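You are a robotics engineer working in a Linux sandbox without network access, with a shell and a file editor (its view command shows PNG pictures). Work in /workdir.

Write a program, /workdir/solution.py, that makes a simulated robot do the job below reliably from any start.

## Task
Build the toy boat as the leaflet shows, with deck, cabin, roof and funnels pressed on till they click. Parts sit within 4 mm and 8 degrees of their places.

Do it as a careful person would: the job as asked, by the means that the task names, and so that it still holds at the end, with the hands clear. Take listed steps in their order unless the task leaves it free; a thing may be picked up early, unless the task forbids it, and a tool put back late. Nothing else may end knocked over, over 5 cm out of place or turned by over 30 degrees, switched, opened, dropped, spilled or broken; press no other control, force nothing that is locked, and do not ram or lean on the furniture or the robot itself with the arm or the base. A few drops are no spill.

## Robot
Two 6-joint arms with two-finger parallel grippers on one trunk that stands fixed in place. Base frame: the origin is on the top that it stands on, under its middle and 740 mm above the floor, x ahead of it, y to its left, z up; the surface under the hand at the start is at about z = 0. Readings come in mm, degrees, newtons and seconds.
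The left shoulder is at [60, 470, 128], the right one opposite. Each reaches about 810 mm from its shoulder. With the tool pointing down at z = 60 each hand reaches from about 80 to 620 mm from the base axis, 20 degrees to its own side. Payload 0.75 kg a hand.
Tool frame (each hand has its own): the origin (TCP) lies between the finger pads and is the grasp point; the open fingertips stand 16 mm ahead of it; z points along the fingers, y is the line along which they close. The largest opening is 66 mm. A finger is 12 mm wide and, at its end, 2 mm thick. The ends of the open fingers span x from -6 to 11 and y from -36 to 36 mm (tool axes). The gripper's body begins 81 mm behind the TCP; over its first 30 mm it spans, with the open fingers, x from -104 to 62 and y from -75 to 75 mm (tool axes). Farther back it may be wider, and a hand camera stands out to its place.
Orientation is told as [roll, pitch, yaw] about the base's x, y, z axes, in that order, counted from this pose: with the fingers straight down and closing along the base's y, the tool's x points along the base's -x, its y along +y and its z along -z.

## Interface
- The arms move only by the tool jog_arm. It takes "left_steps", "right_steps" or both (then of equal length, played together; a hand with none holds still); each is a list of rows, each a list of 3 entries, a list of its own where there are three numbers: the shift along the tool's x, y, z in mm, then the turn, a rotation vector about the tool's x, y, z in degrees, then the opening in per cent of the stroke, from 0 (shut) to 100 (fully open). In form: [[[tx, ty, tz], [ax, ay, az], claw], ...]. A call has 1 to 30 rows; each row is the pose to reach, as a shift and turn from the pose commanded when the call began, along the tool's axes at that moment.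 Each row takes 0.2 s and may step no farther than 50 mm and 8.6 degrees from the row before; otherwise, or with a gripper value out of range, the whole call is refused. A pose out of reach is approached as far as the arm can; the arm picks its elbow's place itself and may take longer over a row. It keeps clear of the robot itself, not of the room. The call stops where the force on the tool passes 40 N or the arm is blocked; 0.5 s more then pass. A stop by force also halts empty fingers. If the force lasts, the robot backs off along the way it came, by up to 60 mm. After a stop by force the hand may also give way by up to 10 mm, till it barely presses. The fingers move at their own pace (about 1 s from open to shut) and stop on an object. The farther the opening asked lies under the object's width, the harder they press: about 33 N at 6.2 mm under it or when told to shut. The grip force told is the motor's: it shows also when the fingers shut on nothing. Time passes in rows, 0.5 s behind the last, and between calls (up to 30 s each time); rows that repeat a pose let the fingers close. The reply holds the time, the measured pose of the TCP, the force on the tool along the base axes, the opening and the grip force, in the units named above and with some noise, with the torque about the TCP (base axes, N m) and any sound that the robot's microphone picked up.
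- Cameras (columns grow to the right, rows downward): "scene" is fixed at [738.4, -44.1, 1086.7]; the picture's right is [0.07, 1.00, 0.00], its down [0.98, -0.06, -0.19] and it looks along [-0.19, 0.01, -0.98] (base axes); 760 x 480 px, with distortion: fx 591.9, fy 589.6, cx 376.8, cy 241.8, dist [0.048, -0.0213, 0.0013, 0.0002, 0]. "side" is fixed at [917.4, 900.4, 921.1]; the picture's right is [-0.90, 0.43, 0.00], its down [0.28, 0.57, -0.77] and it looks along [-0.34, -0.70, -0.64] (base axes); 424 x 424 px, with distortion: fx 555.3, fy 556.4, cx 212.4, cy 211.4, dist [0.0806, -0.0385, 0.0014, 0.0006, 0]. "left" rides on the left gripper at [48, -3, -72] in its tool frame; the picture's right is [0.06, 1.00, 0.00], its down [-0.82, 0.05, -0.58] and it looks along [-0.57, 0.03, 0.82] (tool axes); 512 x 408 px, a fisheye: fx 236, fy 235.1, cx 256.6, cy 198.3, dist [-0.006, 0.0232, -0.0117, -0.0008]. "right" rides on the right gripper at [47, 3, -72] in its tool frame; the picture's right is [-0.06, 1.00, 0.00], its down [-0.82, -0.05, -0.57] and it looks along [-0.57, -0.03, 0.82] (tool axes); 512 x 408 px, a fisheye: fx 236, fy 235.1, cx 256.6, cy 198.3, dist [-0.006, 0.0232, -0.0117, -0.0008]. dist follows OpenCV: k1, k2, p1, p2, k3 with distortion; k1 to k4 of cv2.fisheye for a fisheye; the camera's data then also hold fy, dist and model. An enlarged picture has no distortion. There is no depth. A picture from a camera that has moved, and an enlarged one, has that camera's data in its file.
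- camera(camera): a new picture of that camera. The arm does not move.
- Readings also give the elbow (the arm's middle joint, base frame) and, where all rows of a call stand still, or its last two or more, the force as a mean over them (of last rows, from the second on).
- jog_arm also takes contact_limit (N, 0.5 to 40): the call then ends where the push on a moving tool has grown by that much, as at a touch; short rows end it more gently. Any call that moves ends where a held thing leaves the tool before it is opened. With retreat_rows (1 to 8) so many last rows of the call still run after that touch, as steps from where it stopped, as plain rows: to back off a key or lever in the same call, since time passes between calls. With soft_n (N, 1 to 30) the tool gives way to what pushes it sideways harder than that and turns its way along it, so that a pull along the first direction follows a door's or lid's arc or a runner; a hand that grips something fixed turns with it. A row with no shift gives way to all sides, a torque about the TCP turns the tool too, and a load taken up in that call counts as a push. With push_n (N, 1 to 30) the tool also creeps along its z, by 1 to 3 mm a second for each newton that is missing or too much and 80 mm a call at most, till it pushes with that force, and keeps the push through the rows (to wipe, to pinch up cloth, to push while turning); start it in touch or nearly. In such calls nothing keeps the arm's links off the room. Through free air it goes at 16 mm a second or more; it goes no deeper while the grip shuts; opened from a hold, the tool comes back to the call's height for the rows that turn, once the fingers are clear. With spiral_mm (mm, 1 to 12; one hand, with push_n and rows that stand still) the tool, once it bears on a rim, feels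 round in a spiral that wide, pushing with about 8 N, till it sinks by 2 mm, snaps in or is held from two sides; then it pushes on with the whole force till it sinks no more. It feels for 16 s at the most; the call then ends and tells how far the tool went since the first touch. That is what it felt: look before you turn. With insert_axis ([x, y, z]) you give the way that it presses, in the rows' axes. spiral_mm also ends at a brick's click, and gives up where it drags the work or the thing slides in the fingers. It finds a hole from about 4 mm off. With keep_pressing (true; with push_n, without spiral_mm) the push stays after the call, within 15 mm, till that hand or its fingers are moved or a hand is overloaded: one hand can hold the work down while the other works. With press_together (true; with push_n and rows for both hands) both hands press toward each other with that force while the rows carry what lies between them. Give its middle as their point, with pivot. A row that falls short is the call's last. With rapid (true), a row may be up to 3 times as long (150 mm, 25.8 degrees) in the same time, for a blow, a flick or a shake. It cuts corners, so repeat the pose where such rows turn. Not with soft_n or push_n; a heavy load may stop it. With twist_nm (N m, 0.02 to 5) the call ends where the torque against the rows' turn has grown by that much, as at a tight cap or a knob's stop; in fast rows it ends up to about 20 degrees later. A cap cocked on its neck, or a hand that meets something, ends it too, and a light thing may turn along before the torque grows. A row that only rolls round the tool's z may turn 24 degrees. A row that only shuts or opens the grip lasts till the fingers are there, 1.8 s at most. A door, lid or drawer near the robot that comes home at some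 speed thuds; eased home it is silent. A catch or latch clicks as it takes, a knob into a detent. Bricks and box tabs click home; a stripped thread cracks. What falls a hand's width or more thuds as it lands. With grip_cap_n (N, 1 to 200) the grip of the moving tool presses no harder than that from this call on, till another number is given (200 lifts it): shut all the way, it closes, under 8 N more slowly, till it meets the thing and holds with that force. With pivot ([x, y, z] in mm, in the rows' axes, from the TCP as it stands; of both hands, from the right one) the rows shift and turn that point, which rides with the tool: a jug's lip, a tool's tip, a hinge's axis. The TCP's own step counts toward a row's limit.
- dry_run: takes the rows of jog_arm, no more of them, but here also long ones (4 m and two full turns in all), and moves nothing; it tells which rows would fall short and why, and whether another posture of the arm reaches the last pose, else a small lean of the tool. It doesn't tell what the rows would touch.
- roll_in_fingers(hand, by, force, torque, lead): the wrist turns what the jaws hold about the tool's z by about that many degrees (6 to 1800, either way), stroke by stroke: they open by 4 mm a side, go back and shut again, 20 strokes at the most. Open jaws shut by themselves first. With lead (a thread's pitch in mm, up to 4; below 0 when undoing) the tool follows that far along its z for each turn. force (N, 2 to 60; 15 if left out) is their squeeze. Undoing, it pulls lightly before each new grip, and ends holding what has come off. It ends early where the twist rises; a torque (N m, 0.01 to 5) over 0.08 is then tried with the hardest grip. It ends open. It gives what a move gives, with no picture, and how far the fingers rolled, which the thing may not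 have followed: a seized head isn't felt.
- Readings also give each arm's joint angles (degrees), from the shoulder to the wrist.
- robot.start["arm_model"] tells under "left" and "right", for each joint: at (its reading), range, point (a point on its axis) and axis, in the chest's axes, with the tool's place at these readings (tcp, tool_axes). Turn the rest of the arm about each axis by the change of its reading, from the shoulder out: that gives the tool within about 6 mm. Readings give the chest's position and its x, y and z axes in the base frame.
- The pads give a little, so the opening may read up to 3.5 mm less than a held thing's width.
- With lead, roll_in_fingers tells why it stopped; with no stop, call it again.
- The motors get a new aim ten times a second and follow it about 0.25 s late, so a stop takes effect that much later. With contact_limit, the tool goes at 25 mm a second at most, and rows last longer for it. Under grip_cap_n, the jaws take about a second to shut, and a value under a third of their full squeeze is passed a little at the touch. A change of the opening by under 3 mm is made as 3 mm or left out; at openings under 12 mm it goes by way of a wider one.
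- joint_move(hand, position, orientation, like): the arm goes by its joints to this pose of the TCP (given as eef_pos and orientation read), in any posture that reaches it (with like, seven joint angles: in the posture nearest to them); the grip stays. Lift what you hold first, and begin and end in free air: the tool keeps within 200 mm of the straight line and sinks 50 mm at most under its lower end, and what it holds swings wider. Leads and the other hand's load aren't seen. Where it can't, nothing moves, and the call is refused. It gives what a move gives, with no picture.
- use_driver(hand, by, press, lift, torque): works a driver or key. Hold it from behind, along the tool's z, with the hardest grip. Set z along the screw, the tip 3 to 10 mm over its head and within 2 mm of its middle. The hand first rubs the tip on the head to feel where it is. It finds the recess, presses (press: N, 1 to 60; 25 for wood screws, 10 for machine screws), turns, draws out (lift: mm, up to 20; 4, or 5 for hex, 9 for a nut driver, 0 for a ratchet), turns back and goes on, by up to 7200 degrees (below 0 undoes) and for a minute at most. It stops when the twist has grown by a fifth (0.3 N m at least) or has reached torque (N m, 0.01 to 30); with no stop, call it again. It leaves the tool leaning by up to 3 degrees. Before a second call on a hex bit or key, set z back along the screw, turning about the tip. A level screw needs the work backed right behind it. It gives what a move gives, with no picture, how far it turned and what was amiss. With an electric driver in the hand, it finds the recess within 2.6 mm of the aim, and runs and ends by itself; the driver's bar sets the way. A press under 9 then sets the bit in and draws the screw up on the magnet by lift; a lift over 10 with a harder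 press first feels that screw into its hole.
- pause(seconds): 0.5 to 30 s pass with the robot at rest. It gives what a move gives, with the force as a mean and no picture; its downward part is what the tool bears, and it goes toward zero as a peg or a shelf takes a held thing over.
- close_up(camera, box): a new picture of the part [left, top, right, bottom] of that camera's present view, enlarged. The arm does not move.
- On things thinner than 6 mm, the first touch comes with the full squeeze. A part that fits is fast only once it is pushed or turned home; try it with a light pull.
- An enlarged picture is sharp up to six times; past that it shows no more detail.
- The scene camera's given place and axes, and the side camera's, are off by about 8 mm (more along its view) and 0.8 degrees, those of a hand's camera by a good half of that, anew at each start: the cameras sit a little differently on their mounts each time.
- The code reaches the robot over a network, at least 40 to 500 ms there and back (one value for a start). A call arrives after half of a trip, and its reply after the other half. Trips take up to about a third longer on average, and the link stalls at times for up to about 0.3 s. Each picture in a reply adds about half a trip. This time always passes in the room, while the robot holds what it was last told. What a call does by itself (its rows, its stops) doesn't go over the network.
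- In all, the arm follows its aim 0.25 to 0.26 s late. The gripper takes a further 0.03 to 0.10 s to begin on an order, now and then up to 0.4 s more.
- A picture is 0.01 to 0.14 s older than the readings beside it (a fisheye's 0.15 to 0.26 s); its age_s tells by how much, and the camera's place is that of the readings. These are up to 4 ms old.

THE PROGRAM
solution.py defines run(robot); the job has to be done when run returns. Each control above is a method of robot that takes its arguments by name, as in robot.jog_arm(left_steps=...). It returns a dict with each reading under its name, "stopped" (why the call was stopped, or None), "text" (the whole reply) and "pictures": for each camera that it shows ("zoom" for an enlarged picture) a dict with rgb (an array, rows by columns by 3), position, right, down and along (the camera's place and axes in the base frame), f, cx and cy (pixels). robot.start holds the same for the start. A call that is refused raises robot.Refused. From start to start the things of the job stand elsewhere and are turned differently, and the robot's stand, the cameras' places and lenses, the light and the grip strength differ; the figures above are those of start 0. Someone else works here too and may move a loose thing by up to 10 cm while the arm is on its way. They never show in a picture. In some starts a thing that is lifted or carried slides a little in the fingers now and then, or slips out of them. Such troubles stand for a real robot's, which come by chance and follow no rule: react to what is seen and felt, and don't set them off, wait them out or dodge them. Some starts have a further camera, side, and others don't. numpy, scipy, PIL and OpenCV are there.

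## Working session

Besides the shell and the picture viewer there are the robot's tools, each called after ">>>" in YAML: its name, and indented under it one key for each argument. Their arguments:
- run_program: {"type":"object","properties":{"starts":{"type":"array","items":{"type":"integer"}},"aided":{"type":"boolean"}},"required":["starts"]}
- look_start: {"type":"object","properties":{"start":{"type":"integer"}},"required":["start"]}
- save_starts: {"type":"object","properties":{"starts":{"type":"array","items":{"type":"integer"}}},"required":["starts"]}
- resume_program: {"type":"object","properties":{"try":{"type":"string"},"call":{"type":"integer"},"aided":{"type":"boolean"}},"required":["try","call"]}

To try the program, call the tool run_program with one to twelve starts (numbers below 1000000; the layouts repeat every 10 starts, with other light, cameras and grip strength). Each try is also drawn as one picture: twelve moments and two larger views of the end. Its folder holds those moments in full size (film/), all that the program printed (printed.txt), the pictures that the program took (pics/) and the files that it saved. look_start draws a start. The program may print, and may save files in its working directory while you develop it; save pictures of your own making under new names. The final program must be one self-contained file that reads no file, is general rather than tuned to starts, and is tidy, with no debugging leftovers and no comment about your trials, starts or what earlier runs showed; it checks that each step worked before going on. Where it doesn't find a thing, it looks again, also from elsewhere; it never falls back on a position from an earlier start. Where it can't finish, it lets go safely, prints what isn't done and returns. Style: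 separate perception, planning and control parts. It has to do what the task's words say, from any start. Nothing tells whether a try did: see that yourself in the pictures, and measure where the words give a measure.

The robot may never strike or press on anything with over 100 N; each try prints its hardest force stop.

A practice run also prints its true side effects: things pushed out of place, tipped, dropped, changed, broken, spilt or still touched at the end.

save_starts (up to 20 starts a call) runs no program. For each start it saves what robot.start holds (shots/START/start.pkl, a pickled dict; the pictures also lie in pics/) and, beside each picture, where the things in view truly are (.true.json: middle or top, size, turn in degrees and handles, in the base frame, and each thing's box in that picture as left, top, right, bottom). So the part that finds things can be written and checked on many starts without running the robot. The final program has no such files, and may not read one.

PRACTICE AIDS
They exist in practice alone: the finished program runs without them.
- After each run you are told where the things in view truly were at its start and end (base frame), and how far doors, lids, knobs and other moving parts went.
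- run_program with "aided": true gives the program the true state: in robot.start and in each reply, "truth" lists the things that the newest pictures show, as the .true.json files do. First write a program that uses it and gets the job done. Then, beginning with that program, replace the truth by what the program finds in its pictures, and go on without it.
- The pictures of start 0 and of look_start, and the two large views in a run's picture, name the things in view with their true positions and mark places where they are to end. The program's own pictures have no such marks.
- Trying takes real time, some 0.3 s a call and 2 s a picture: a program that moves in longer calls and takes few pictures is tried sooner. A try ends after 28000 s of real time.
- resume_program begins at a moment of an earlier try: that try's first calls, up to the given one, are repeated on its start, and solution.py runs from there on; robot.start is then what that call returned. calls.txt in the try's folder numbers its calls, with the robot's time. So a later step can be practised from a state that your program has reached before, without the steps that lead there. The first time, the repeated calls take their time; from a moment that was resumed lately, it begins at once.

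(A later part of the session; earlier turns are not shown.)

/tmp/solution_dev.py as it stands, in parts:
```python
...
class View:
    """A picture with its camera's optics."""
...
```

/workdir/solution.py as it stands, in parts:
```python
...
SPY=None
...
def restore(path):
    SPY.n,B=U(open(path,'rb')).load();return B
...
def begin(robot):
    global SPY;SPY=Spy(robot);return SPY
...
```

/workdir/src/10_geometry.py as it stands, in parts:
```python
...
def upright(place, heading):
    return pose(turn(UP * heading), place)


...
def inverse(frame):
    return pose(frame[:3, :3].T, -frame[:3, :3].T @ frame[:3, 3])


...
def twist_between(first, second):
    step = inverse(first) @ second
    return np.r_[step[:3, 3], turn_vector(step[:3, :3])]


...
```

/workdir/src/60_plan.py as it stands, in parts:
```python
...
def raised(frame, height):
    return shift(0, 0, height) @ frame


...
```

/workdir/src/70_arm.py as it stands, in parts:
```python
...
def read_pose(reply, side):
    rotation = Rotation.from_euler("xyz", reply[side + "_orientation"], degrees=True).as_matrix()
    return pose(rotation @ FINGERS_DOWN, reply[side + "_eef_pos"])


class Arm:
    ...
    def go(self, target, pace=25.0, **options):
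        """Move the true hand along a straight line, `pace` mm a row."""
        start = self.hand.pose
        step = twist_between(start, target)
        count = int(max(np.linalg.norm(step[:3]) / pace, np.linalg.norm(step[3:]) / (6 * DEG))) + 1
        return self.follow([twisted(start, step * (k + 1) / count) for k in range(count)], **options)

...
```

```bash
cd /workdir; cat src/55_eyes.py src/60_plan.py
```

```text
# ======================================================================================
# Perception: looking at parts whose places are roughly known
# ======================================================================================

FIT_FLOOR = spread(0.12, 0.12)


class Camera(Body):
    """A fixed camera, or one that rides on an arm's hand."""

    def __init__(self, name, picture, world, arm=None):
        super().__init__(name)
        self.whole, self.arm = View(picture), arm
        if arm is None:
            world.put(self, None, self.whole.told, spread((8, 8, 14), 0.8))
        else:
            self.mount = inverse(arm.linkage.reading) @ self.whole.told
            world.put(self, arm.hand, self.mount, spread(4, 0.45))

    def box_round(self, points):
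        """A box of the whole picture that holds these points of the base frame."""
        pixels = self.whole.project(carry(inverse(self.pose), points))
        low, high = (np.clip(p, 0, self.whole.size) for p in (pixels.min(0), pixels.max(0)))
        aspect = self.whole.size / self.whole.size.max() if self.arm is None else np.ones(2)
        half = np.minimum(aspect * max(((high - low) / aspect).max() / 2, 45), self.whole.size / 2)
        middle = np.clip((low + high) / 2, half, self.whole.size - half)
        return np.round(np.r_[middle - half, middle + half]).astype(int).tolist()


class Eyes:
    """Takes pictures and feeds what they show to the filter."""

    def __init__(self, robot, world, arms, parts):
        self.robot, self.world, self.parts = robot, world, parts
        pictures = robot.start["pictures"]
        self.fixed = [Camera(name, pictures[name], world) for name in ("scene", "side") if name in pictures]
        for arm in arms:
            arm.camera = Camera(arm.side, pictures[arm.side], world, arm)

    def shoot(self, camera, points=None):
        """A picture, enlarged to these points of the base frame if they fill little of it."""
        box = None if points is None else camera.box_round(points)
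        if box is None or box[2] - box[0] > 0.62 * camera.whole.size[0]:
            picture = self.robot.camera(camera=camera.name)["pictures"][camera.name]
        else:
            picture = self.robot.close_up(camera=camera.name, box=box)["pictures"]["zoom"]
        view = View(picture, camera.whole.cast)
        if camera.arm:
            camera.arm.linkage.take(view.told @ inverse(camera.mount), camera.arm.linkage.joints)
        return view

    def surround(self, body, camera, points, margin=4.0):
        """Base-frame points round these points of a body, as far out as its pose is in doubt."""
        doubt = self.world.relative(body, camera)[2]
        margin += 2.5 * np.sqrt(np.diag(doubt)[:3].max())
        return carry(body.pose, (np.asarray(points)[:, None] + margin * np.vstack([np.eye(3), -np.eye(3)])).reshape(-1, 3))

    def screens(self, camera, view, apart):
        """All that can hide something in this view, but for the parts set `apart`."""
        screens, frame = Shape(), inverse(camera.pose)
        for part in self.parts:
            if part.slot and part not in apart and view.shows(carry(frame @ part.pose, part.shape.cloud()[::9]), -30).any():
                screens.add(part.shape, frame @ part.pose)
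        if camera.arm:
            screens.add(finger_shape(camera.arm.width, 1.2), frame @ camera.arm.hand.pose)
        return screens

    def sight(self, camera, view, body, group=None, slack=spread(0.5, 0.6)):
        """Fit a body, or a group of parts that move with it, near where it is expected."""
        shape = body.shape
        if group:
            shape = Shape()
            for part in group:
                shape.add(part.shape, inverse(body.pose) @ part.pose)
        expected, _, doubt = self.world.relative(body, camera)
        doubt = 3 * doubt + slack
        sighting = locate(view, shape, expected, doubt, self.screens(camera, view, group or [body]))
        sighting.pull = (np.linalg.inv(doubt) + sighting.information) @ twist_between(expected, sighting.frame)
        return sighting

    def believe(self, camera, body, sighting):
        """Take in a fit; if it is far from what was expected, it is the body that has moved."""
        damping = np.linalg.inv(np.eye(6) + sighting.information @ FIT_FLOOR)
        information, pull = damping @ sighting.information, damping @ sighting.pull
        _, slope, doubt = self.world.relative(body, camera)
        change = np.linalg.solve(np.linalg.inv(doubt) + information, pull)
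        if change @ np.linalg.solve(doubt, change) > 25:
            self.world.loosen(body, 4 * np.outer(change, change))
            doubt = self.world.relative(body, camera)[2]
        self.world.absorb(slope, doubt, information, pull)

    def measure(self, camera, view, body, group=None, **options):
        """Find a body in a view and take that in.  Returns whether it was there."""
        sighting = self.sight(camera, view, body, group, **options)
        found = sighting.match > 0.45 and sighting.share > 0.04
        if found:
            self.believe(camera, body, sighting)
        return found

    def find_fingers(self, arm):
        """Learn where the hand's camera sits from where it sees the fingers."""
        camera, shape = arm.camera, finger_shape(arm.width)
        view = self.shoot(camera, self.surround(arm.hand, camera, [(3, y * arm.width / 2, z) for y in (1, -1) for z in (16, -15)]))
        expected, _, doubt = self.world.relative(arm.hand, camera)
        doubt = doubt + twist_map(camera.local) @ spread(0.5, 0.1) @ twist_map(camera.local).T
        sighting = locate(view, shape, expected, doubt)
        if sighting.match > 0.45:
            sighting.pull = (np.linalg.inv(doubt) + sighting.information) @ twist_between(expected, sighting.frame)
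            self.believe(camera, arm.hand, sighting)
        return sighting.match > 0.45


# ======================================================================================
# Planning: room for the hand and the arm, grasps and routes
# ======================================================================================

PINCH = np.array([2.7, 0, 10.5])
TIP_AHEAD = 16.0
SPAN_LIMIT = 592.0
BEAM_BEND = 11.3 * DEG
TILTS = np.array([-30, -20, -10, 0, 10, 15, 20, 25, 30, 35, 40, 45]) * DEG


def tool_pose(place, heading, tilt):
    """The hand with its pinch at a place; a positive tilt points the fingers along the heading."""
    return pose(turn(UP * heading) @ turn(-EY * tilt) @ FINGERS_DOWN, place) @ shift(*-PINCH)


def raised(frame, height):
    return shift(0, 0, height) @ frame


def hand_solids(opening):
    """Boxes in the tool's frame: back z, front z, and x and y limits at the back and the front."""
    h = opening / 2
    return np.array([[-40, TIP_AHEAD, -23, 19, h, h + 26, -2.2, 7.7, h, h + 2],
                     [-40, TIP_AHEAD, -23, 19, -h - 26, -h, -2.2, 7.7, -h - 2, -h],
                     [-60, -40, -30, 25, h, h + 32, -23, 19, h, h + 26],
                     [-60, -40, -30, 25, -h - 32, -h, -23, 19, -h - 26, -h],
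                     [-80, -60] + [-30, 26, -h - 32, h + 32] * 2,
                     [-100, -79] + [-32, 32, -76, 76] * 2,
                     [-100, -62] + [30, 64, -15, 15] * 2,
                     [-145, -81] + [-112, -30, -25, 25] * 2,
                     [-215, -95] + [-35, 35, -40, 40] * 2], float)


def solid_corners(solids):
    return np.array([(s[2 + 4 * end + i], s[4 + 4 * end + j], s[end]) for s in solids
                     for end in (0, 1) for i in (0, 1) for j in (0, 1)])


def solid_gaps(solids, points):
    """How near the points come to each solid."""
    x, y, z = points.T
    back, front = solids[:, :1], solids[:, 1:2]
    share = np.clip((z - back) / (front - back), 0, 1)
    x0, x1, y0, y1 = (solids[:, k:k + 1] + share * (solids[:, k + 4:k + 5] - solids[:, k:k + 1]) for k in range(2, 6))
    squares = sum(np.maximum(np.maximum(low - v, v - high), 0) ** 2 for v, low, high in ((x, x0, x1), (y, y0, y1), (z, back, front)))
    return np.sqrt(squares.min(1, initial=1e4))


def leaflet_gap(points):
    """How far points are from the wedge between the shoulders that is left to the leaflet."""
    x, y, z = np.moveaxis(points, -1, 0)
    outside = np.maximum([145 - x, np.abs(y - 113) - 259, z - 268], 0)
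    return np.maximum(np.linalg.norm(outside, axis=0), (x - 318) * 0.882 + z * 0.47)


def swing_of(linkage, tool):
    """The bearing of the wrist from the shoulder, and the hand's heading counted from it."""
    out = tool[:3, 3] - linkage.lengths[2] * tool[:3, 2] - linkage.shoulder
    bearing = np.arctan2(out[1], out[0])
    return bearing, wrapped(np.arctan2(-tool[0, 1], tool[1, 1]) - bearing)


def arm_margin(linkage, tool):
    """The least of what is left of the arm's reach and of its links' room over the leaflet."""
    upper, fore, hand = linkage.lengths
    wrist = tool[:3, 3] - hand * tool[:3, 2]
    out = wrist - linkage.shoulder
    span, level = np.linalg.norm(out), unit(out * (1, 1, 0))
    if not 280 < span < SPAN_LIMIT:
        return min(SPAN_LIMIT - span, span - 280)
    rise = np.arcsin(out[2] / span) + np.arccos((upper ** 2 + span ** 2 - fore ** 2) / (2 * upper * span))
    elbow = linkage.shoulder + upper * (np.cos(rise) * level + np.sin(rise) * UP)
    beam = np.cos(rise + BEAM_BEND) * level + np.sin(rise + BEAM_BEND) * UP
    return min(SPAN_LIMIT - span, 3 * (leaflet_gap(linkage.shoulder + np.arange(100, 300, 8)[:, None] * beam).min() - 23),
               leaflet_gap(np.linspace(elbow, wrist, 8)).min() - 45)


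class Clutter:
    """The parts that stand about, as points."""

    def __init__(self, placed):
        self.points = np.vstack([np.zeros((0, 3))] + [carry(frame, part.shape.cloud()) for part, frame in placed])

    def near(self, place, radius):
        nearby = Clutter([])
        nearby.points = self.points[np.linalg.norm(self.points[:, :2] - place[:2], axis=1) < radius]
        return nearby

    def gaps(self, tool, solids):
        """How near each solid comes to the parts or the leaflet, and, but for the fingers, the trays."""
        corners = carry(tool, solid_corners(solids)).reshape(len(solids), 8, 3)
        gaps = np.minimum(solid_gaps(solids, carry(inverse(tool), self.points)), leaflet_gap(corners).min(1))
        gaps[2:] = np.minimum(gaps[2:], corners[2:, :, 2].min(1) - 18)
        return gaps


class Stance:
    """A way for the hand to be at a part: its pose in the part's frame, its opening and its merit."""

    def __init__(self, grasp, opening, merit):
        self.grasp, self.opening, self.merit = grasp, opening, merit


def grasp_pose(pinch, heading, tilt, floor):
    """The hand at a pinch, drawn back as far as keeps the fingertips off the floor."""
    grasp = tool_pose(pinch, heading, tilt)
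    lowest = carry(grasp, [(-2.2, 0, TIP_AHEAD), (7.7, 0, TIP_AHEAD)])[:, 2].min()
    return grasp @ shift(0, 0, -max(0, floor + 0.3 - lowest) / np.cos(tilt))


def stance_at(arm, frame, grasp, width, clutter, lift):
    """How well an arm can come down on a part at `frame` with that grasp; None if it cannot."""
    tool = frame @ grasp
    swing = abs(swing_of(arm.linkage, tool)[1])
    reach = min(arm_margin(arm.linkage, raised(tool, height)) for height in (0, lift))
    if swing > 150 * DEG or reach < 0:
        return None
    for spare in (14, 10, 6):
        opening = min(width + spare, STROKE)
        solids = hand_solids(opening)
        gaps = np.min([clutter.gaps(raised(tool, height), solids) for height in (0, 15, 35)], axis=0)
        fingers, body = gaps[:2].min(), gaps[2:].min()
        if body < 4:
            return None
        if fingers > min(spare / 2 - 1, 3):
            merit = min(reach, 30) / 3 + min(body, 16) + 2 * min(fingers, 6) + spare / 2 - swing / (25 * DEG)
            return Stance(grasp, opening, merit)
    return None


class Leg:
    """One arm's move of a part: its stances at both ends, and how the part ends turned on its goal."""

    def __init__(self, arm, take, put, merit):
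        self.arm, self.take, self.put, self.merit = arm, take, put, merit
        self.turn = put.grasp @ inverse(take.grasp)


def plan_leg(arms, part, start, goal, others, others_later=None, any_turn=False):
    """The best way to take a part at `start` and put it at `goal`, or None.

    `others` lists the other parts with their poses.
    """
    ends = [Clutter(placed + [(part, frame)]).near(frame[:3, 3], 210)
            for placed, frame in ((others, start), (others_later or others, goal))]
    floor, step = part.shape.cloud()[:, 2].min(), 2 * np.pi / len(part.headings)
    turns = part.headings if any_turn and len(part.headings) > 2 else part.turns()
    best = None
    for arm in arms:
        for pinch in part.pinches:
            for tilt in TILTS:
                grasps = [grasp_pose(pinch, heading, tilt, floor) for heading in part.headings]
                puts = [stance_at(arm, goal, grasp, part.width, ends[1], part.depth + 20) for grasp in grasps]
                takes = [stance_at(arm, start, grasp, part.width, ends[0], 45) for grasp in grasps] if any(puts) else []
                for k, take in enumerate(takes):
                    for angle in turns if take else []:
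                        put = puts[(k + round(angle / step)) % len(puts)]
                        merit = put and take.merit + put.merit - abs(tilt - 8 * DEG) / (3 * DEG)
                        if put and (best is None or merit > best.merit):
                            best = Leg(arm, take, put, merit)
    return best


def glide(linkage, start, goal, share):
    """A pose part of the way between two, turning the way that the wrist's limits allow."""
    change = sum(swing_of(linkage, goal)) - sum(swing_of(linkage, start))
    rest = turn_vector(start[:3, :3].T @ turn(-UP * change) @ goal[:3, :3])
    return pose(turn(UP * change * share) @ start[:3, :3] @ turn(rest * share),
                start[:3, 3] + share * (goal[:3, 3] - start[:3, 3]))


def plan_route(linkage, start, goal, solids, clutter):
    """Poses a row apart: up, across as low as there is room, and down."""
    def line(first, second, pace):
        count = int(np.linalg.norm(second[:3, 3] - first[:3, 3]) / pace) + 1
        return [raised(first, (second[2, 3] - first[2, 3]) * (k + 1) / count) for k in range(count)]

    turning = abs(sum(swing_of(linkage, goal)) - sum(swing_of(linkage, start))) + abs(lean_of(goal) - lean_of(start))
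    count = int(max(np.linalg.norm(goal[:3, 3] - start[:3, 3]) / 25, turning / (7 * DEG))) + 2
    best, least = None, np.inf
    for height in min(start[2, 3], goal[2, 3]) + np.array([0, 20, 40, 60, 85, 110, 140]):
        first, last = (raised(end, max(0, height - end[2, 3])) for end in (start, goal))
        for inward in (0, 30, 60, 100):
            if height + inward / 2 > least:
                break
            across = [glide(linkage, first, last, k / count) for k in range(count + 1)]
            for k, row in enumerate(across):
                row[:2, 3] += inward * np.sin(np.pi * k / count) * unit(linkage.shoulder[:2] - row[:2, 3])
            cost = height + inward / 2 + 30 * sum(max(0, -arm_margin(linkage, row)) for row in across)
            for row in across if cost < least else []:
                cost += 30 * max(0, 16 - clutter.near(row[:3, 3], 200).gaps(row, solids).min())
            if cost < least:
                best, least = line(start, first, 20) + across[1:] + line(last, goal, 20), cost
    return best
```

```bash
cd /workdir; cat src/70_arm.py src/80_build.py dev/harness.py dev/f1.py dev/core.py dev/mk.py
```

```text
# ======================================================================================
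# Control: one arm with soft, sticky joints
# ======================================================================================

STROKE = 66.0
SAG = np.array([0, -1.3, -0.5, 0, 0, 0]) * DEG
SLIDING = np.array([0.13, 1.05, 0.42, 0.1, 0.2, 0.15]) * DEG
STICKING = np.array([0.2, 1.35, 0.55, 0.3, 0.42, 0.3]) * DEG
STIFFNESS = np.array([230, 200, 230, 40, 105, 8]) * 1000.0
CREEP_TIME = 27.0
HAND_PLAY = spread(0.35, 0.12)


def read_pose(reply, side):
    rotation = Rotation.from_euler("xyz", reply[side + "_orientation"], degrees=True).as_matrix()
    return pose(rotation @ FINGERS_DOWN, reply[side + "_eef_pos"])


class Arm:
    """Moves the true hand, as the filter knows it, by leading each joint by its sag and friction."""

    def __init__(self, robot, side, world):
        start = robot.start
        self.robot, self.side, self.world = robot, side, world
        chest = pose(np.array(start["chest axes"], float).T, start["chest position"])
        self.linkage = Linkage(side + " arm", start["arm_model"][side], chest)
        world.put(self.linkage, None, np.eye(4), np.diag(np.array([0.7, 0.7, 1, 1.3, 1.6, 2.5]) * DEG) ** 2)
        self.hand = world.put(Body(side + " hand"), self.linkage, np.eye(4), HAND_PLAY)
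        self.clicks, self.camera, self.held = 0, None, None
        self.take(start)
        self.command, self.opening, self.sag = self.linkage.reading, STROKE, SAG.copy()

    def take(self, reply):
        self.angles = reply[self.side + "_joint angles"]
        self.linkage.take(read_pose(reply, self.side), np.radians(self.angles)[Linkage.TURNING])
        self.width, self.force = reply[self.side + "_grip_width"], np.array(reply[self.side + "_wrist_force"], float)
        self.stopped = reply["stopped"]
        self.clicks += "click" in reply["text"]

    def engage(self):
        """Command a pose outright, so that the command is known from here on."""
        self.command = self.linkage.moved(self.sag)
        angles = Rotation.from_matrix(self.command[:3, :3] @ FINGERS_DOWN).as_euler("xyz", degrees=True)
        self.take(self.robot.joint_move(hand=self.side, position=self.command[:3, 3].tolist(),
                                        orientation=angles.tolist(), like=self.angles))

    def send(self, commands, opening=None):
        """Play commanded poses as rows.  Returns False if the call was stopped."""
        self.opening = self.opening if opening is None else float(np.clip(opening, 0, STROKE))
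        rows, last = [], self.command
        for command in commands:
            step = twist_between(last, command)
            count = int(max(np.linalg.norm(step[:3]) / 48, np.linalg.norm(step[3:]) / (8.3 * DEG))) + 1
            rows += [twisted(last, step * (k + 1) / count) for k in range(count)]
            last = command
        before = self.linkage.joints
        for batch in np.array_split(rows, len(rows) // 22 + 1):
            steps = [twist_between(self.command, row) for row in batch]
            steps = [[s[:3].tolist(), np.degrees(s[3:]).tolist(), 100 * self.opening / STROKE] for s in steps]
            self.take(self.robot.jog_arm(**{self.side + "_steps": steps}))
            self.command = self.linkage.reading if self.stopped else batch[-1]
            if self.stopped:
                break
        travel = np.linalg.norm(self.linkage.joints - before)
        self.world.fade(self.hand, np.exp(-travel / (25 * DEG)), HAND_PLAY)
        return not self.stopped

    def grip(self, opening):
        """Open or shut the fingers, with the arm at ease."""
        return self.send([self.command], opening)

    def lead(self):
        """How far each joint's command lies ahead of the joint."""
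        linkage = self.linkage
        aim = linkage.forward(linkage.joints)[0] @ inverse(linkage.reading) @ self.command
        return linkage.solve(aim, linkage.joints) - linkage.joints

    def change_for(self, target, change=np.zeros(6)):
        """The change of the joints that brings the true hand to the target."""
        linkage = self.linkage
        aim = linkage.forward(linkage.joints)[0] @ inverse(linkage.reading) @ target @ inverse(self.hand.local)
        return linkage.solve(aim, linkage.joints + linkage.offsets + change) - linkage.joints - linkage.offsets

    def lead_for(self, force):
        """The lead with which the pinch pushes on something with a force told in the base frame."""
        force = force @ self.hand.pose[:3, :3]
        return self.linkage.slope.T @ np.r_[force, np.cross(PINCH, force)] / STIFFNESS

    def follow(self, targets, opening=None, push=0.0):
        """Move the true hand through poses a row apart; at the last, push down with so many newtons."""
        changes = [np.zeros(6)]
        for target in targets:
            changes.append(self.change_for(target, changes[-1]))
        ways = np.tanh(np.diff(changes, axis=0) / (0.05 * DEG))
        leads = [self.sag + SLIDING * way for way in (ways[0], *ways, ways[-1])]
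        leads[-1] = leads[-1] + self.lead_for(-UP * push)
        before = self.linkage.joints
        done = self.send([self.linkage.moved(change + lead) for change, lead in zip(changes + changes[-1:], leads)], opening)
        if done and not push:
            sliding = (np.abs(self.linkage.joints - before) > 0.7 * DEG) & (np.abs(ways[-1]) > 0.9)
            surprise = np.clip(self.lead() - leads[-1], -0.6 * STICKING, 0.6 * STICKING)
            self.sag += np.array([0.1, 0.4, 0.4, 0.2, 0.2, 0.1]) * sliding * surprise
        return done

    def go(self, target, pace=25.0, **options):
        """Move the true hand along a straight line, `pace` mm a row."""
        start = self.hand.pose
        step = twist_between(start, target)
        count = int(max(np.linalg.norm(step[:3]) / pace, np.linalg.norm(step[3:]) / (6 * DEG))) + 1
        return self.follow([twisted(start, step * (k + 1) / count) for k in range(count)], **options)

    def press(self, force, rows=4):
        """Push straight down where the hand is, rising to that force over the rows."""
        down = np.linalg.solve(self.linkage.slope, np.r_[-UP @ self.hand.pose[:3, :3], 0, 0, 0])
        lead = self.sag + SLIDING * np.tanh(down / (0.05 * DEG))
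        return self.send([self.linkage.moved(lead + self.lead_for(-UP * force * min(1, (k + 1) / rows)))
                          for k in range(rows + 2)])

    def ease(self):
        """Stop pushing."""
        return self.send([self.linkage.moved(self.sag)])

    def trim(self, tip, target, tolerance, tries=8):
        """Bring a frame that rides on the hand to a target, within tolerances along its axes.

        A joint that breaks free jumps by about a millimetre, so the last of the way is crept.
        """
        for _ in range(tries):
            miss = twist_between(self.hand.pose @ tip, target) / tolerance
            if np.abs(miss).max() <= 1:
                return True
            slope = twist_map(inverse(tip)) @ self.linkage.slope / tolerance[:, None]
            leads, seconds = creep_plan(slope, miss)
            if seconds < 14:
                self.send([self.linkage.moved(self.sag + leads)] * int(np.clip(5 * seconds - 5, 1, 21)))
            else:
                change = sparse_change(slope, miss)
                lead = np.sign(change) * np.maximum(np.abs(change) + SLIDING, 1.05 * STICKING)
                self.send([self.linkage.moved(self.sag + lead)] * 2)
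        return False


def creep_plan(slope, miss):
    """The leads, within the joints' friction, that soonest make up the miss, and how long that takes."""
    rates = 0.75 * STICKING / CREEP_TIME
    for seconds in (1.5, 2.2, 3.3, 5, 7, 10, 13, 20):
        shares = lsq_linear(np.vstack([slope * rates * seconds, 0.1 * np.eye(6)]), np.r_[miss, np.zeros(6)], (-1, 1)).x
        if np.abs(slope @ (shares * rates * seconds) - miss).max() < 0.7:
            break
    return shares * rates * CREEP_TIME, seconds


def sparse_change(slope, miss):
    """The joint change that leaves the least miss, when each joint that jumps has its price."""
    best, least = np.zeros(6), np.inf
    for chosen in range(1, 64):
        moving = [k for k in range(6) if chosen >> k & 1]
        part = slope[:, moving]
        change = np.linalg.solve(part.T @ part + np.eye(len(moving)) / (2 * DEG) ** 2, part.T @ miss)
        scatter = np.linalg.norm(part * (STICKING - SLIDING)[moving], axis=0)
        cost = np.sum((part @ change - miss) ** 2) + np.sum(scatter ** 2) / 4
        if cost < least:
            best, least = np.zeros(6), cost
            best[moving] = change
    return best


# ======================================================================================
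# Control: taking parts and putting them on
# ======================================================================================

BERTH = upright((400, -30, 0), 125 * DEG)
LOOSE = np.r_[1, 1, 1.2, np.array([2, 2, 2]) * DEG]


class Trouble(Exception):
    """A step did not work out."""


class Builder:
    def __init__(self, robot):
        self.robot, self.world, self.parts = robot, World(), make_kit()
        self.hull = self.parts[0]
        self.hull.seated = True
        self.arms = [Arm(robot, side, self.world) for side in ("right", "left")]
        self.eyes = Eyes(robot, self.world, self.arms, self.parts)

    def boat(self):
        return [part for part in self.parts if part.seated]

    def standing(self, apart):
        """The parts that are not carried along with `apart`, with their poses."""
        return [(part, part.pose) for part in self.parts if part.slot and not (apart and part.rides_on(apart))]

    # ---- moving about ----

    def travel(self, arm, goal, opening=None):
        solids = hand_solids(max(arm.width, opening or 0))
        if arm.held:
            corners = carry(arm.held.local, arm.held.shape.cloud())
            (x0, y0, z0), (x1, y1, z1) = corners.min(0), corners.max(0)
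            solids = np.vstack([solids, [z0, z1] + [x0, x1, y0, y1] * 2])
        route = plan_route(arm.linkage, arm.hand.pose, goal, solids, Clutter(self.standing(arm.held)))
        if not arm.follow(route, opening):
            raise Trouble("the arm was stopped on its way: " + arm.stopped)

    def park(self, arm):
        side = np.sign(arm.linkage.shoulder[1])
        goal = tool_pose((350, 550 * side, 190), 15 * DEG * side, 0)
        if np.linalg.norm(arm.hand.pose[:3, 3] - goal[:3, 3]) > 30:
            self.travel(arm, goal)

    def make_way_for(self, arm):
        for other in self.arms:
            if other is not arm:
                self.park(other)

    def start_up(self):
        for arm in self.arms:
            arm.engage()
            self.park(arm)
            for opening in (50, 20):
                arm.grip(opening)
                self.eyes.find_fingers(arm)

    # ---- looking ----

    def look_at(self, arm, part):
        camera = arm.camera
        view = self.eyes.shoot(camera, self.eyes.surround(part, camera, part.shape.cloud()[::7]))
        if not self.eyes.measure(camera, view, part, self.boat() if part is self.hull else None):
            raise Trouble(f"the {part.name} is not where it was")

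    def look_at_seat(self, arm, part):
        camera, cloud = arm.camera, part.shape.cloud()[::7]
        self.world.loosen(part, spread(0.3, 0.6))
        seat = carry(inverse(part.support.seat) @ part.seat, cloud)
        view = self.eyes.shoot(camera, np.vstack([self.eyes.surround(part, camera, cloud),
                                                  self.eyes.surround(part.support, camera, seat, 14)]))
        if not self.eyes.measure(camera, view, part):
            raise Trouble(f"the {part.name} is not in the hand")
        found = self.eyes.measure(camera, view, self.hull, self.boat())
        if part.support is not self.hull:
            self.eyes.measure(camera, view, part.support)
        return found

    # ---- taking and putting ----

    def take(self, part, leg, lift=40):
        arm, grasp = leg.arm, leg.take.grasp
        self.make_way_for(arm)
        self.travel(arm, raised(part.pose @ grasp, 45), leg.take.opening)
        self.look_at(arm, part)
        arm.go(raised(part.pose @ grasp, 20), 10)
        self.look_at(arm, part)
        arm.go(raised(part.pose @ grasp, 1.5), 4)
        arm.trim(inverse(grasp), part.pose, LOOSE)
        arm.ease()
        miss = twist_between(part.pose @ grasp, arm.hand.pose)
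        arm.grip(0)
        if not -5 < arm.width - part.width < 2.5:
            raise Trouble(f"the fingers did not get the {part.name}")
        arm.held = self.world.put(part, arm.hand, inverse(twisted(grasp, miss * (1, 0, 1, 0, 1, 0))), spread(1, 1.5))
        arm.go(raised(arm.hand.pose, lift), 8)

    def let_go(self, arm, opening, lift=40):
        part = arm.held
        arm.ease()
        self.world.attach(part, None)
        arm.held = None
        arm.grip(opening)
        arm.go(raised(arm.hand.pose, lift), 8)

    def set_down(self, part, leg, goal):
        arm, goal = leg.arm, goal @ leg.turn
        self.travel(arm, raised(goal, 6) @ inverse(part.local))
        self.world.loosen(part, spread(0.3, 0.6))
        self.look_at(arm, part)
        arm.go(raised(goal, -1) @ inverse(part.local), 2, push=2)
        self.let_go(arm, leg.put.opening)
        self.world.put(part, None, upright(np.r_[part.pose[:2, 3], goal[2, 3]], heading_of(part.pose)),
                       spread((2, 2, 0.3), (0.3, 0.3, 2)))
        self.look_at(arm, part)

    def move(self, part, goal, arms=None):
        leg = plan_leg(arms or self.arms, part, part.pose, goal, self.standing(part))
        self.take(part, leg, 3 if part is self.hull else 25)
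        self.set_down(part, leg, goal)

    def seat(self, part, leg):
        arm = leg.arm
        part.seat = part.seat @ leg.turn

        def hand_at(height):
            return raised(part.target(), height) @ inverse(part.local)

        def miss():
            return twist_between(part.target(), part.pose)

        self.travel(arm, hand_at(part.depth + 22))
        self.look_at_seat(arm, part)
        for attempt in range(5):
            arm.go(hand_at(part.depth + 4), 4)
            self.look_at_seat(arm, part)
            arm.trim(part.local, raised(part.target(), part.depth + 3), np.r_[0.3, 0.3, 2, np.array([1, 1, 0.6]) * DEG])
            self.note("hover", part, miss())
            self.look_at_seat(arm, part)
            self.note("seen", part, miss())
            arm.go(hand_at(0), 1.5, push=3)
            self.note("down", part, miss(), arm)
            if miss()[2] < max(part.depth - 2.5, 3.5):
                break
        else:
            raise Trouble(f"the {part.name} does not go in")
        for force in (8, 16, 24, 32) if part.clicks else (4,):
            arm.press(force)
            self.note("press %d" % force, part, miss(), arm)
        self.look_at_seat(arm, part)
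        self.note("seen", part, miss())
        self.let_go(arm, leg.put.opening, 25)
        self.world.put(part, part.support, inverse(part.support.seat) @ part.seat, spread(1, 1.5))
        self.look_at_seat(arm, part)
        self.note("after", part, miss())
        part.seated = True

    def note(self, *what):
        pass
# ---------------- development only ----------------
import pickle,io,sys,time,os,json
sys.path.insert(0,'/workdir/dev')
from draw import overlay
np.set_printoptions(suppress=True,precision=1,linewidth=200)
NAMES={'hull':'boat hull','aft weight':'ballast weight','fore weight':'ballast weight','axle':'paddle wheel axle','deck':'boat deck','cabin':'boat cabin','roof':'cabin roof','aft funnel':'boat funnel','fore funnel':'boat funnel','orange buoy':'orange lifebuoy','white buoy':'white lifebuoy','captain':'toy captain','mast':'boat mast'}
def truth_pose(t):
    c=np.array(t['centre'],float);c[2]=t['foot_top_z'][0] if 'axle' not in t['name'] else c[2]
    return upright(c,t['yaw']*DEG)
class Spy:
    def __init__(s,robot,n=0): s.r=robot;s.start=robot.start;s.Refused=robot.Refused;s.n=n;s.truth=[];s.t=0;s.seen=set()
    def __getattr__(s,name):
        def call(**k):
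            r=getattr(s.r,name)(**k);s.n+=1;s.t=r.get('time_s',s.t)
            if 'truth' in r and r.get('pictures'): T=r['truth'];s.truth=T['things'] if isinstance(T,dict) else T
            extra={k:v for k,v in r.items() if k in('sound','sounds','heard')}
            tail=r['text'].split('chest axes')[-1].split('\n',1)[-1].strip() if 'chest axes' in r['text'] and not r.get('pictures') else ''
            if r['stopped'] or extra or tail: print('   !',s.n,name,r['stopped'],extra,tail[:200])
            return r
        return call
SPY=None
class P(pickle.Pickler):
    def persistent_id(s,o):
        if o is SPY: return 'robot'
        if isinstance(o,type) and globals().get(o.__name__) is o and o.__module__==__name__: return o.__name__
class U(pickle.Unpickler):
    def persistent_load(s,n): return SPY if n=='robot' else globals()[n]
def checkpoint(B,tag):
    P(open('cp_%s.pkl'%tag.replace(' ','_'),'wb')).dump((SPY.n,B));print('== checkpoint',tag,'call',SPY.n,'t',SPY.t,'real %.0f'%(time.time()-T0))
def restore(path):
    SPY.n,B=U(open(path,'rb')).load();return B
T0=time.time()
_sight=Eyes.sight
def sight(self,camera,view,body,group=None,**k):
    e=self.world.relative(body,camera)[0];t=time.process_time();s=_sight(self,camera,view,body,group,**k);d=twist_between(e,s.frame)
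    print('     see %d %s %s%s m%.2f c%.2f s%.2f'%(SPY.n,camera.name,body.name,'+' if group and len(group)>1 else '',s.match,s.colour,s.share),d[:3],d[3:]/DEG,'%.1fs'%(time.process_time()-t))
    view.marks=getattr(view,'marks',[])+[s]
    cv2.imwrite('fit_%04d.jpg'%SPY.n,overlay(view,view.marks,1.25,'%d %s'%(SPY.n,body.name)))
    return s
Eyes.sight=sight
def note(self,what,part,miss,arm=None):
    print('  ',SPY.n,what,part.name,miss[:3],miss[3:]/DEG,*(('F',arm.force,'w',arm.width) if arm else ()))
Builder.note=note
_trim=Arm.trim
def trim(self,tip,target,tol,**k):
    n,t=SPY.n,SPY.t;a=twist_between(self.hand.pose@tip,target);r=_trim(self,tip,target,tol,**k);m=twist_between(self.hand.pose@tip,target)
    print('     trim',r,SPY.n-n,'calls %.0fs'%(SPY.t-t),a[:3],'->',m[:3],m[3:]/DEG,'sag',(self.sag/DEG).round(2).tolist());return r
Arm.trim=trim
def begin(robot):
    global SPY;SPY=Spy(robot);return SPY
def cheat(B):
    SPY.camera(camera='scene');S=list(SPY.truth)
    for p in B.parts:
        t=next(t for t in S if t['name']==NAMES[p.name]);S.remove(t);B.world.put(p,None,truth_pose(t),spread((2,2,.4),(.3,.3,2)))
def truth_rel(B):
    SPY.camera(camera='scene');S=SPY.truth;h=[t for t in S if t['name']=='boat hull']
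    H=truth_pose(h[0]) if h else B.hull.pose
    print('   truth hull',H[:3,3],heading_of(H)/DEG,'est',B.hull.pose[:3,3],'%.1f'%(heading_of(B.hull.pose)/DEG))
    for t in S:
        c=carry(inverse(H),t['centre'])
        if abs(c[0])<120 and abs(c[1])<60 and 'yaw' in t and 'hull' not in t['name']: print('      ',t['name'],c,t['foot_top_z'],round(t['yaw']-heading_of(H)/DEG),t['tilt'])
def show_leg(leg,start,goal):
    a,b=start@leg.take.grasp,goal@leg.put.grasp;h=lambda t:np.arctan2(-t[0,1],t[1,1])/DEG
    print('   leg %s t%d h%d>%d m%.0f/%.0f open %d/%d'%(leg.arm.side[0],np.arctan2(leg.take.grasp[:3,2]@np.cross(leg.take.grasp[:3,1],UP),-leg.take.grasp[2,2])/DEG,h(a),h(b),leg.take.merit,leg.put.merit,leg.take.opening,leg.put.opening))
def run(robot):
    B=Builder(begin(robot));B.start_up();cheat(B);checkpoint(B,'up')
    for a in B.arms: print(twist_between(a.camera.mount,a.camera.local)*np.r_[1,1,1,[1/DEG]*3])
    B.move(B.hull,BERTH,B.arms[:1]);truth_rel(B);checkpoint(B,'hull')
    for p in B.parts[1:5]:
        leg=plan_leg(B.arms,p,p.pose,p.target(),B.standing(p));show_leg(leg,p.pose,p.target())
        B.take(p,leg);checkpoint(B,p.name+' held');B.seat(p,leg);B.park(leg.arm);truth_rel(B);checkpoint(B,p.name)
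import re,json,os,glob,pickle,sys
W='/workdir/'
def params():
    t=open(W+'src/30_models.tpl').read()
    P={k:float(v) for k,v in re.findall(r'<(\w+)=(-?[\d.]+)>',t)}
    if os.path.exists(W+'src/params.json'): P.update({k:v for k,v in json.load(open(W+'src/params.json')).items() if k in P})
    return P
def models_src(P=None,nd=None):
    P=P or params()
    fmt=(lambda k,v:repr(float(v))) if nd is None else (lambda k,v:'%g'%round(v,3 if '_s' in k and abs(v)<1.01 and k[-2:] in('sx','sy') else nd))
    return re.sub(r'<(\w+)(=-?[\d.]+)?>',lambda m:fmt(m.group(1),P[m.group(1)]),open(W+'src/30_models.tpl').read())
def source(upto='99',nd=None):
    out=''
    for f in sorted(glob.glob(W+'src/[0-9]*')):
        if os.path.basename(f)[:2]>upto: continue
        out+=models_src(nd=nd) if f.endswith('.tpl') else open(f).read()
    return out
def load(g,upto='99'):
    s=source(upto);fn='/tmp/solution_dev.py';open(fn,'w').write(s);exec(compile(s,fn,'exec'),g)
import sys;sys.path.insert(0,'/workdir/dev')
import core
s=core.source()
for f in sys.argv[1:]: s+='\n\n'+open('/workdir/dev/'+f+'.py').read()
open('/workdir/solution.py','w').write(s)
compile(s,'solution.py','exec')
```

```bash
cd /workdir/runs/013_start3; ls | head -80 | tr '\n' ' '; ls pics | head -20| tr '\n' ' '; sed -n 86,92p calls.txt | cut -c1-400; cat pics/090*.json; cat pics/087*.json
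```

```text
calls.txt cp_aft_weight.pkl cp_aft_weight_held.pkl cp_fore_weight_held.pkl cp_hull.pkl cp_up.pkl film film.png fit_0017.jpg fit_0019.jpg fit_0027.jpg fit_0032.jpg fit_0036.jpg fit_0038.jpg fit_0051.jpg fit_0053.jpg fit_0062.jpg fit_0065.jpg fit_0069.jpg fit_0075.jpg fit_0077.jpg fit_0085.jpg fit_0087.jpg fit_0090.jpg fit_0093.jpg fit_0098.jpg fit_0101.jpg fit_0104.jpg fit_0107.jpg fit_0116.jpg fit_0119.jpg fit_0123.jpg pics printed.txt solution.py 000_left.json 000_left.png 000_right.json 000_right.png 000_scene.json 000_scene.png 000_side.json 000_side.png 006_zoom.json 006_zoom.png 008_zoom.json 008_zoom.png 013_zoom.json 013_zoom.png 015_zoom.json 015_zoom.png 016_scene.json 016_scene.png 020_zoom.json 020_zoom.png 86 167.1 s jog_arm
87 167.4 s close_up
88 169.0 s jog_arm
89 170.2 s jog_arm
90 170.5 s close_up
91 173.7 s jog_arm
92 175.3 s jog_arm
{"position": [809.6, 186.2, 1234.2], "right": [0.0996, 0.995, 0.0], "down": [0.9733, -0.0975, -0.2076], "along": [-0.2066, 0.0207, -0.9782], "f": 578.7, "cx": 376.8, "cy": 241.8, "fy": 576.4, "dist": [0.048, -0.0213, 0.0013, 0.0002, 0], "model": "radial", "age_s": 0.051}cat: 'pics/087*.json': No such file or directory
```

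```bash
cd /workdir/runs/013_start3; ls pics | grep json | tr '\n' ' '; cat pics/000_right.json; echo; for f in $(ls pics/*zoom.json | tail -12); do echo $f; cat $f; echo; done
```

```text
000_left.json 000_right.json 000_scene.json 000_side.json 006_zoom.json 008_zoom.json 013_zoom.json 015_zoom.json 016_scene.json 020_zoom.json 022_zoom.json 033_zoom.json 039_zoom.json 040_scene.json 044_zoom.json 046_zoom.json 065_zoom.json 067_zoom.json 078_zoom.json 081_zoom.json 086_zoom.json 090_scene.json 093_zoom.json 096_zoom.json 106_zoom.json 108_zoom.json 111_zoom.json 115_zoom.json 121_zoom.json 124_zoom.json 128_zoom.json 131_zoom.json 141_zoom.json 145_zoom.json 149_zoom.json {"position": [296.5, -79.0, 290.5], "right": [0.0585, 0.9982, -0.0141], "down": [0.8219, -0.04, 0.5683], "along": [0.5667, -0.0448, -0.8227], "f": 236.0, "cx": 256.6, "cy": 198.3, "fy": 235.1, "dist": [-0.006, 0.0232, -0.0117, -0.0008], "model": "fisheye", "age_s": 0.203}
pics/096_zoom.json
{"position": [553.0, -241.6, 107.0], "right": [0.0968, 0.9952, -0.0176], "down": [0.6389, -0.0485, 0.7677], "along": [0.7631, -0.0855, -0.6406], "f": 1199.9, "cx": 253.5, "cy": 610.3, "age_s": 0.202}
pics/106_zoom.json
{"position": [421.9, -54.3, 119.9], "right": [-0.8283, -0.5598, -0.0239], "down": [-0.3796, 0.5292, 0.7589], "along": [-0.4121, 0.6377, -0.6508], "f": 722.7, "cx": 241.0, "cy": 453.9, "age_s": 0.226}
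pics/108_zoom.json
{"position": [421.8, -53.3, 98.5], "right": [-0.8315, -0.5553, -0.0127], "down": [-0.3491, 0.5047, 0.7896], "along": [-0.4321, 0.661, -0.6135], "f": 811.0, "cx": 233.6, "cy": 462.6, "age_s": 0.225}
pics/111_zoom.json
{"position": [418.7, -51.9, 99.7], "right": [-0.8306, -0.5568, -0.0046], "down": [-0.3674, 0.5417, 0.7561], "along": [-0.4185, 0.6297, -0.6545], "f": 852.4, "cx": 256.3, "cy": 459.6, "age_s": 0.215}
pics/115_zoom.json
{"position": [420.1, -48.9, 98.4], "right": [-0.8227, -0.5684, 0.0136], "down": [-0.3677, 0.5502, 0.7498], "along": [-0.4336, 0.6118, -0.6616], "f": 845.5, "cx": 250.0, "cy": 456.3, "age_s": 0.206}
pics/121_zoom.json
{"position": [420.7, -48.7, 100.4], "right": [-0.8206, -0.571, 0.0217], "down": [-0.3651, 0.5531, 0.7489], "along": [-0.4397, 0.6066, -0.6624], "f": 852.4, "cx": 252.1, "cy": 459.8, "age_s": 0.21}
pics/124_zoom.json
{"position": [418.0, -50.4, 96.1], "right": [-0.8298, -0.558, -0.0006], "down": [-0.3693, 0.5485, 0.7502], "along": [-0.4183, 0.6227, -0.6612], "f": 828.2, "cx": 256.3, "cy": 438.4, "age_s": 0.217}
pics/128_zoom.json
{"position": [418.3, -50.8, 99.5], "right": [-0.8334, -0.5526, 0.0006], "down": [-0.365, 0.5515, 0.75], "along": [-0.4149, 0.625, -0.6614], "f": 853.9, "cx": 256.3, "cy": 457.6, "age_s": 0.202}
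pics/131_zoom.json
{"position": [418.0, -51.0, 97.5], "right": [-0.8323, -0.5542, -0.005], "down": [-0.3703, 0.5496, 0.7489], "along": [-0.4123, 0.6252, -0.6627], "f": 843.2, "cx": 256.3, "cy": 441.0, "age_s": 0.195}
pics/141_zoom.json
{"position": [417.9, -49.4, 98.6], "right": [-0.8245, -0.5659, -0.002], "down": [-0.3795, 0.5503, 0.7437], "along": [-0.4198, 0.614, -0.6685], "f": 840.1, "cx": 260.4, "cy": 450.7, "age_s": 0.21}
pics/145_zoom.json
{"position": [417.3, -51.0, 98.4], "right": [-0.8321, -0.5545, -0.0113], "down": [-0.3749, 0.5471, 0.7484], "along": [-0.4088, 0.6269, -0.6632], "f": 840.1, "cx": 256.3, "cy": 451.0, "age_s": 0.199}
pics/149_zoom.json
{"position": [418.2, -50.5, 99.7], "right": [-0.8334, -0.5527, -0.0026], "down": [-0.3689, 0.5528, 0.7472], "along": [-0.4114, 0.6237, -0.6646], "f": 852.4, "cx": 252.1, "cy": 459.8, "age_s": 0.203}
```

View /workdir/runs/013_start3/fit_0090.jpg

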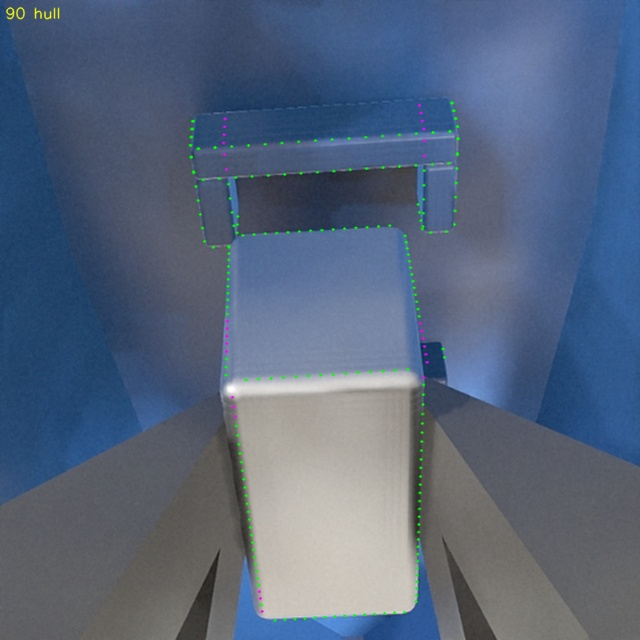

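```bash
cd /workdir; python - <<'E'
import re
s=open('dev/harness.py').read()
s=s.replace("""            tail=r['text'].split('chest axes')[-1].split('\\n',1)[-1].strip() if 'chest axes' in r['text'] and not r.get('pictures') else ''
""","""            tail=' | '.join(l for l in r['text'].split('\\n') if l.strip() and not l.startswith(('left_','right_','chest','time_s'))) if not r.get('pictures') else ''
""")
open('dev/harness.py','w').write(s)
E
cat > dev/f2.py <<'E'
def run(robot):
    begin(robot);B=restore('/workdir/runs/013_start3/cp_fore_weight_held.pkl');a=B.arms[0]
    np.set_printoptions(precision=2)
    print(a.camera.mount)
    for k in range(4):
        r=SPY.pause(seconds=0.5);R=read_pose(r,'right');print(r['right_eef_pos'],r['right_orientation'])
        if k==0: print(r['text'])
        r=SPY.close_up(camera='right',box=[100,100,300,300]);v=View(r['pictures']['zoom'])
        if k==0: print(r['text'],r.keys())
        print(twist_between(a.camera.mount,inverse(R)@v.told)*np.r_[1,1,1,[57.3]*3])
        a.go(upright((0,0,0),0.1)@raised(a.hand.pose,10))
E
python dev/mk.py harness f2
```

```text
(no output)
```

>>> resume_program:
  try: "013_start3"
  call: 82
  aided: true

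```text
start 3: the program ran to its end; ended at 174 s after 13 calls; force stops 1, the hardest at 43 N; side effects: boat ballast1 is still touched; picture: runs/014_start3/film.png
truly, at the start (base frame, mm): boat hull middle [481.0, -47.0, 20.0], turned 89.0 degrees; ballast weight middle [611.0, -302.0, 15.0], turned 174.0 degrees; ballast weight middle [617.0, -252.0, 15.0], turned 174.0 degrees; paddle wheel axle middle [495.0, -260.0, 31.0], turned 174.0 degrees; boat mast middle [429.0, 258.0, 51.0], turned 92.0 degrees; toy captain middle [484.0, 261.0, 25.0], turned 92.0 degrees; orange lifebuoy middle [547.0, 255.0, 9.0], turned 92.0 degrees; white lifebuoy middle [611.0, 258.0, 9.0], turned 92.0 degrees; boat deck middle [513.0, -369.0, 22.0], turned 174.0 degrees; boat cabin middle [609.0, 151.0, 24.0], turned 92.0 degrees; cabin roof middle [529.0, 147.0, 15.0], turned 92.0 degrees; boat funnel middle [435.0, 118.0, 22.0], turned 92.0 degrees; boat funnel middle [432.0, 176.0, 22.0], turned 92.0 degrees; boat leaflet middle [198.0, 119.0, 133.0], turned 89.0 degrees; small red t-shirt middle [204.0, -254.0, 11.0], its own corners (two of the hem, then the upper outer ends) [[95.0, -281.0, 12.0], [95.0, -207.0, 8.0], [174.0, -188.0, 9.0], [176.0, -319.0, 11.0]], the middle of its top edge [92.0, -259.0, 8.0], 27% lying open; deck parts tray middle [524.0, -318.0, 7.0], turned 84.0 degrees
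truly, at the end (base frame, mm): boat hull middle [401.0, -29.0, 20.0], turned 124.0 degrees; ballast weight middle [438.0, -85.0, 16.0], turned 125.0 degrees; ballast weight middle [463.0, -263.0, 78.0], turned 162.0 degrees; paddle wheel axle middle [465.0, -286.0, 31.0], turned 178.0 degrees; boat mast middle [429.0, 258.0, 51.0], turned 92.0 degrees; toy captain middle [484.0, 261.0, 25.0], turned 92.0 degrees; orange lifebuoy middle [547.0, 255.0, 9.0], turned 92.0 degrees; white lifebuoy middle [611.0, 258.0, 9.0], turned 92.0 degrees; boat deck middle [499.0, -395.0, 22.0], turned 178.0 degrees; boat cabin middle [609.0, 151.0, 24.0], turned 92.0 degrees; cabin roof middle [529.0, 147.0, 15.0], turned 92.0 degrees; boat funnel middle [435.0, 118.0, 22.0], turned 92.0 degrees; boat funnel middle [432.0, 176.0, 22.0], turned 92.0 degrees; deck parts tray middle [506.0, -343.0, 7.0], turned 88.0 degrees; small red t-shirt middle [204.0, -254.0, 11.0], its own corners (two of the hem, then the upper outer ends) [[95.0, -281.0, 12.0], [95.0, -207.0, 8.0], [174.0, -188.0, 9.0], [176.0, -319.0, 11.0]], the middle of its top edge [92.0, -259.0, 8.0], 27% lying open; cabin parts tray middle [522.0, 192.0, 9.0], turned 92.0 degrees
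     1.  ]]
[617.4, -249.1, 64.3] [-1.7, -14.5, -1.9]
time_s: 158.0
left_eef_pos: [353.6, 550.4, 206.0]
left_orientation: [0.1, -0.9, 14.9]
left_wrist_force: [-0.3, -0.4, -0.1]
left_mean force: [0.24, 0.15, -0.04]
left_torque: [-0.02, -0.01, -0.03]
left_grip_width: 20.0
left_grip_force: 0.0
left_joint angles: [-15.3, -10.7, 0.0, 106.1, -0.1, 83.7, -0.3]
left_elbow: [62.9, 471.1, 434.1]
right_eef_pos: [617.4, -249.1, 64.3]
right_orientation: [-1.7, -14.5, -1.9]
right_wrist_force: [1.3, 0.4, -4.0]
right_mean force: [1.92, 1.08, -3.36]
right_torque: [0.02, -0.09, 0.01]
right_grip_width: 15.1
right_grip_force: 32.7
right_joint angles: [24.2, 46.4, 0.0, 50.2, -8.3, 71.3, 28.1]
right_elbow: [295.9, -363.9, 292.1]
chest position: [-0.2, -0.1, 128.1]
chest axes: [[1.0, 0.0, 0.0], [0.0, 1.0, 0.0], [0.0, 0.0, 1.0]]
2.01 times; it has an f, cx and cy of its own dict_keys(['stopped', 'text', '2.01 times; it has an f, cx and cy of its own', 'truth', 'pictures'])
[ 0.08 -0.02 -0.75 -0.02  0.01 -0.02]
   ! 85 jog_arm None {} right joints allow a turn about the tool's z of: [150.0, -190.0]
[604.3, -207.7, 37.0] [-6.2, -5.2, 4.5]
[ 0.44  0.25 -0.11  0.06 -0.01 -0.  ]
   ! 88 jog_arm stopped in row 5 (right hand): the force on the tool passed its limit at 43 N (the readings are from after the stop); the commanded pose is now the measured one {} right hand out of reach, approached as far as the arm can: row 4 (row 4: joint 2 at its end (1 is at the shoulder); short by 20.0 mm and 4.0 degrees) | right joints allow a turn about the tool's z of:
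   ! 89 pause None {} stops so far: 1, the hardest at 43 N
[566.7, -212.7, 18.5] [-11.0, 4.4, 6.5]
[ 0.71  0.5  -0.3   0.09 -0.   -0.02]
   ! 91 jog_arm None {} right hand out of reach, approached as far as the arm can: row 4 (row 4: joint 2 at its end (1 is at the shoulder); short by 34.0 mm and 8.0 degrees) | right joints allow a turn about the tool's z of:
   ! 92 jog_arm None {} right hand out of reach, approached as far as the arm can: row 10 (row 10: joint 6 at its end (1 is at the shoulder); short by 3.0 mm and 3.0 degrees) | right joints allow a turn about the tool's z of
   ! 93 pause None {} stops so far: 1, the hardest at 43 N
[480.0, -242.1, 48.3] [15.9, -54.0, 2.5]
[ 0.28  0.2  -0.46  0.03  0.05 -0.12]
   ! 95 jog_arm None {} right hand out of reach, approached as far as the arm can: row 2 (row 2: joint 6 at its end (1 is at the shoulder); short by 10.0 mm and 4.0 degrees) | right joints allow a turn about the tool's z of:
```

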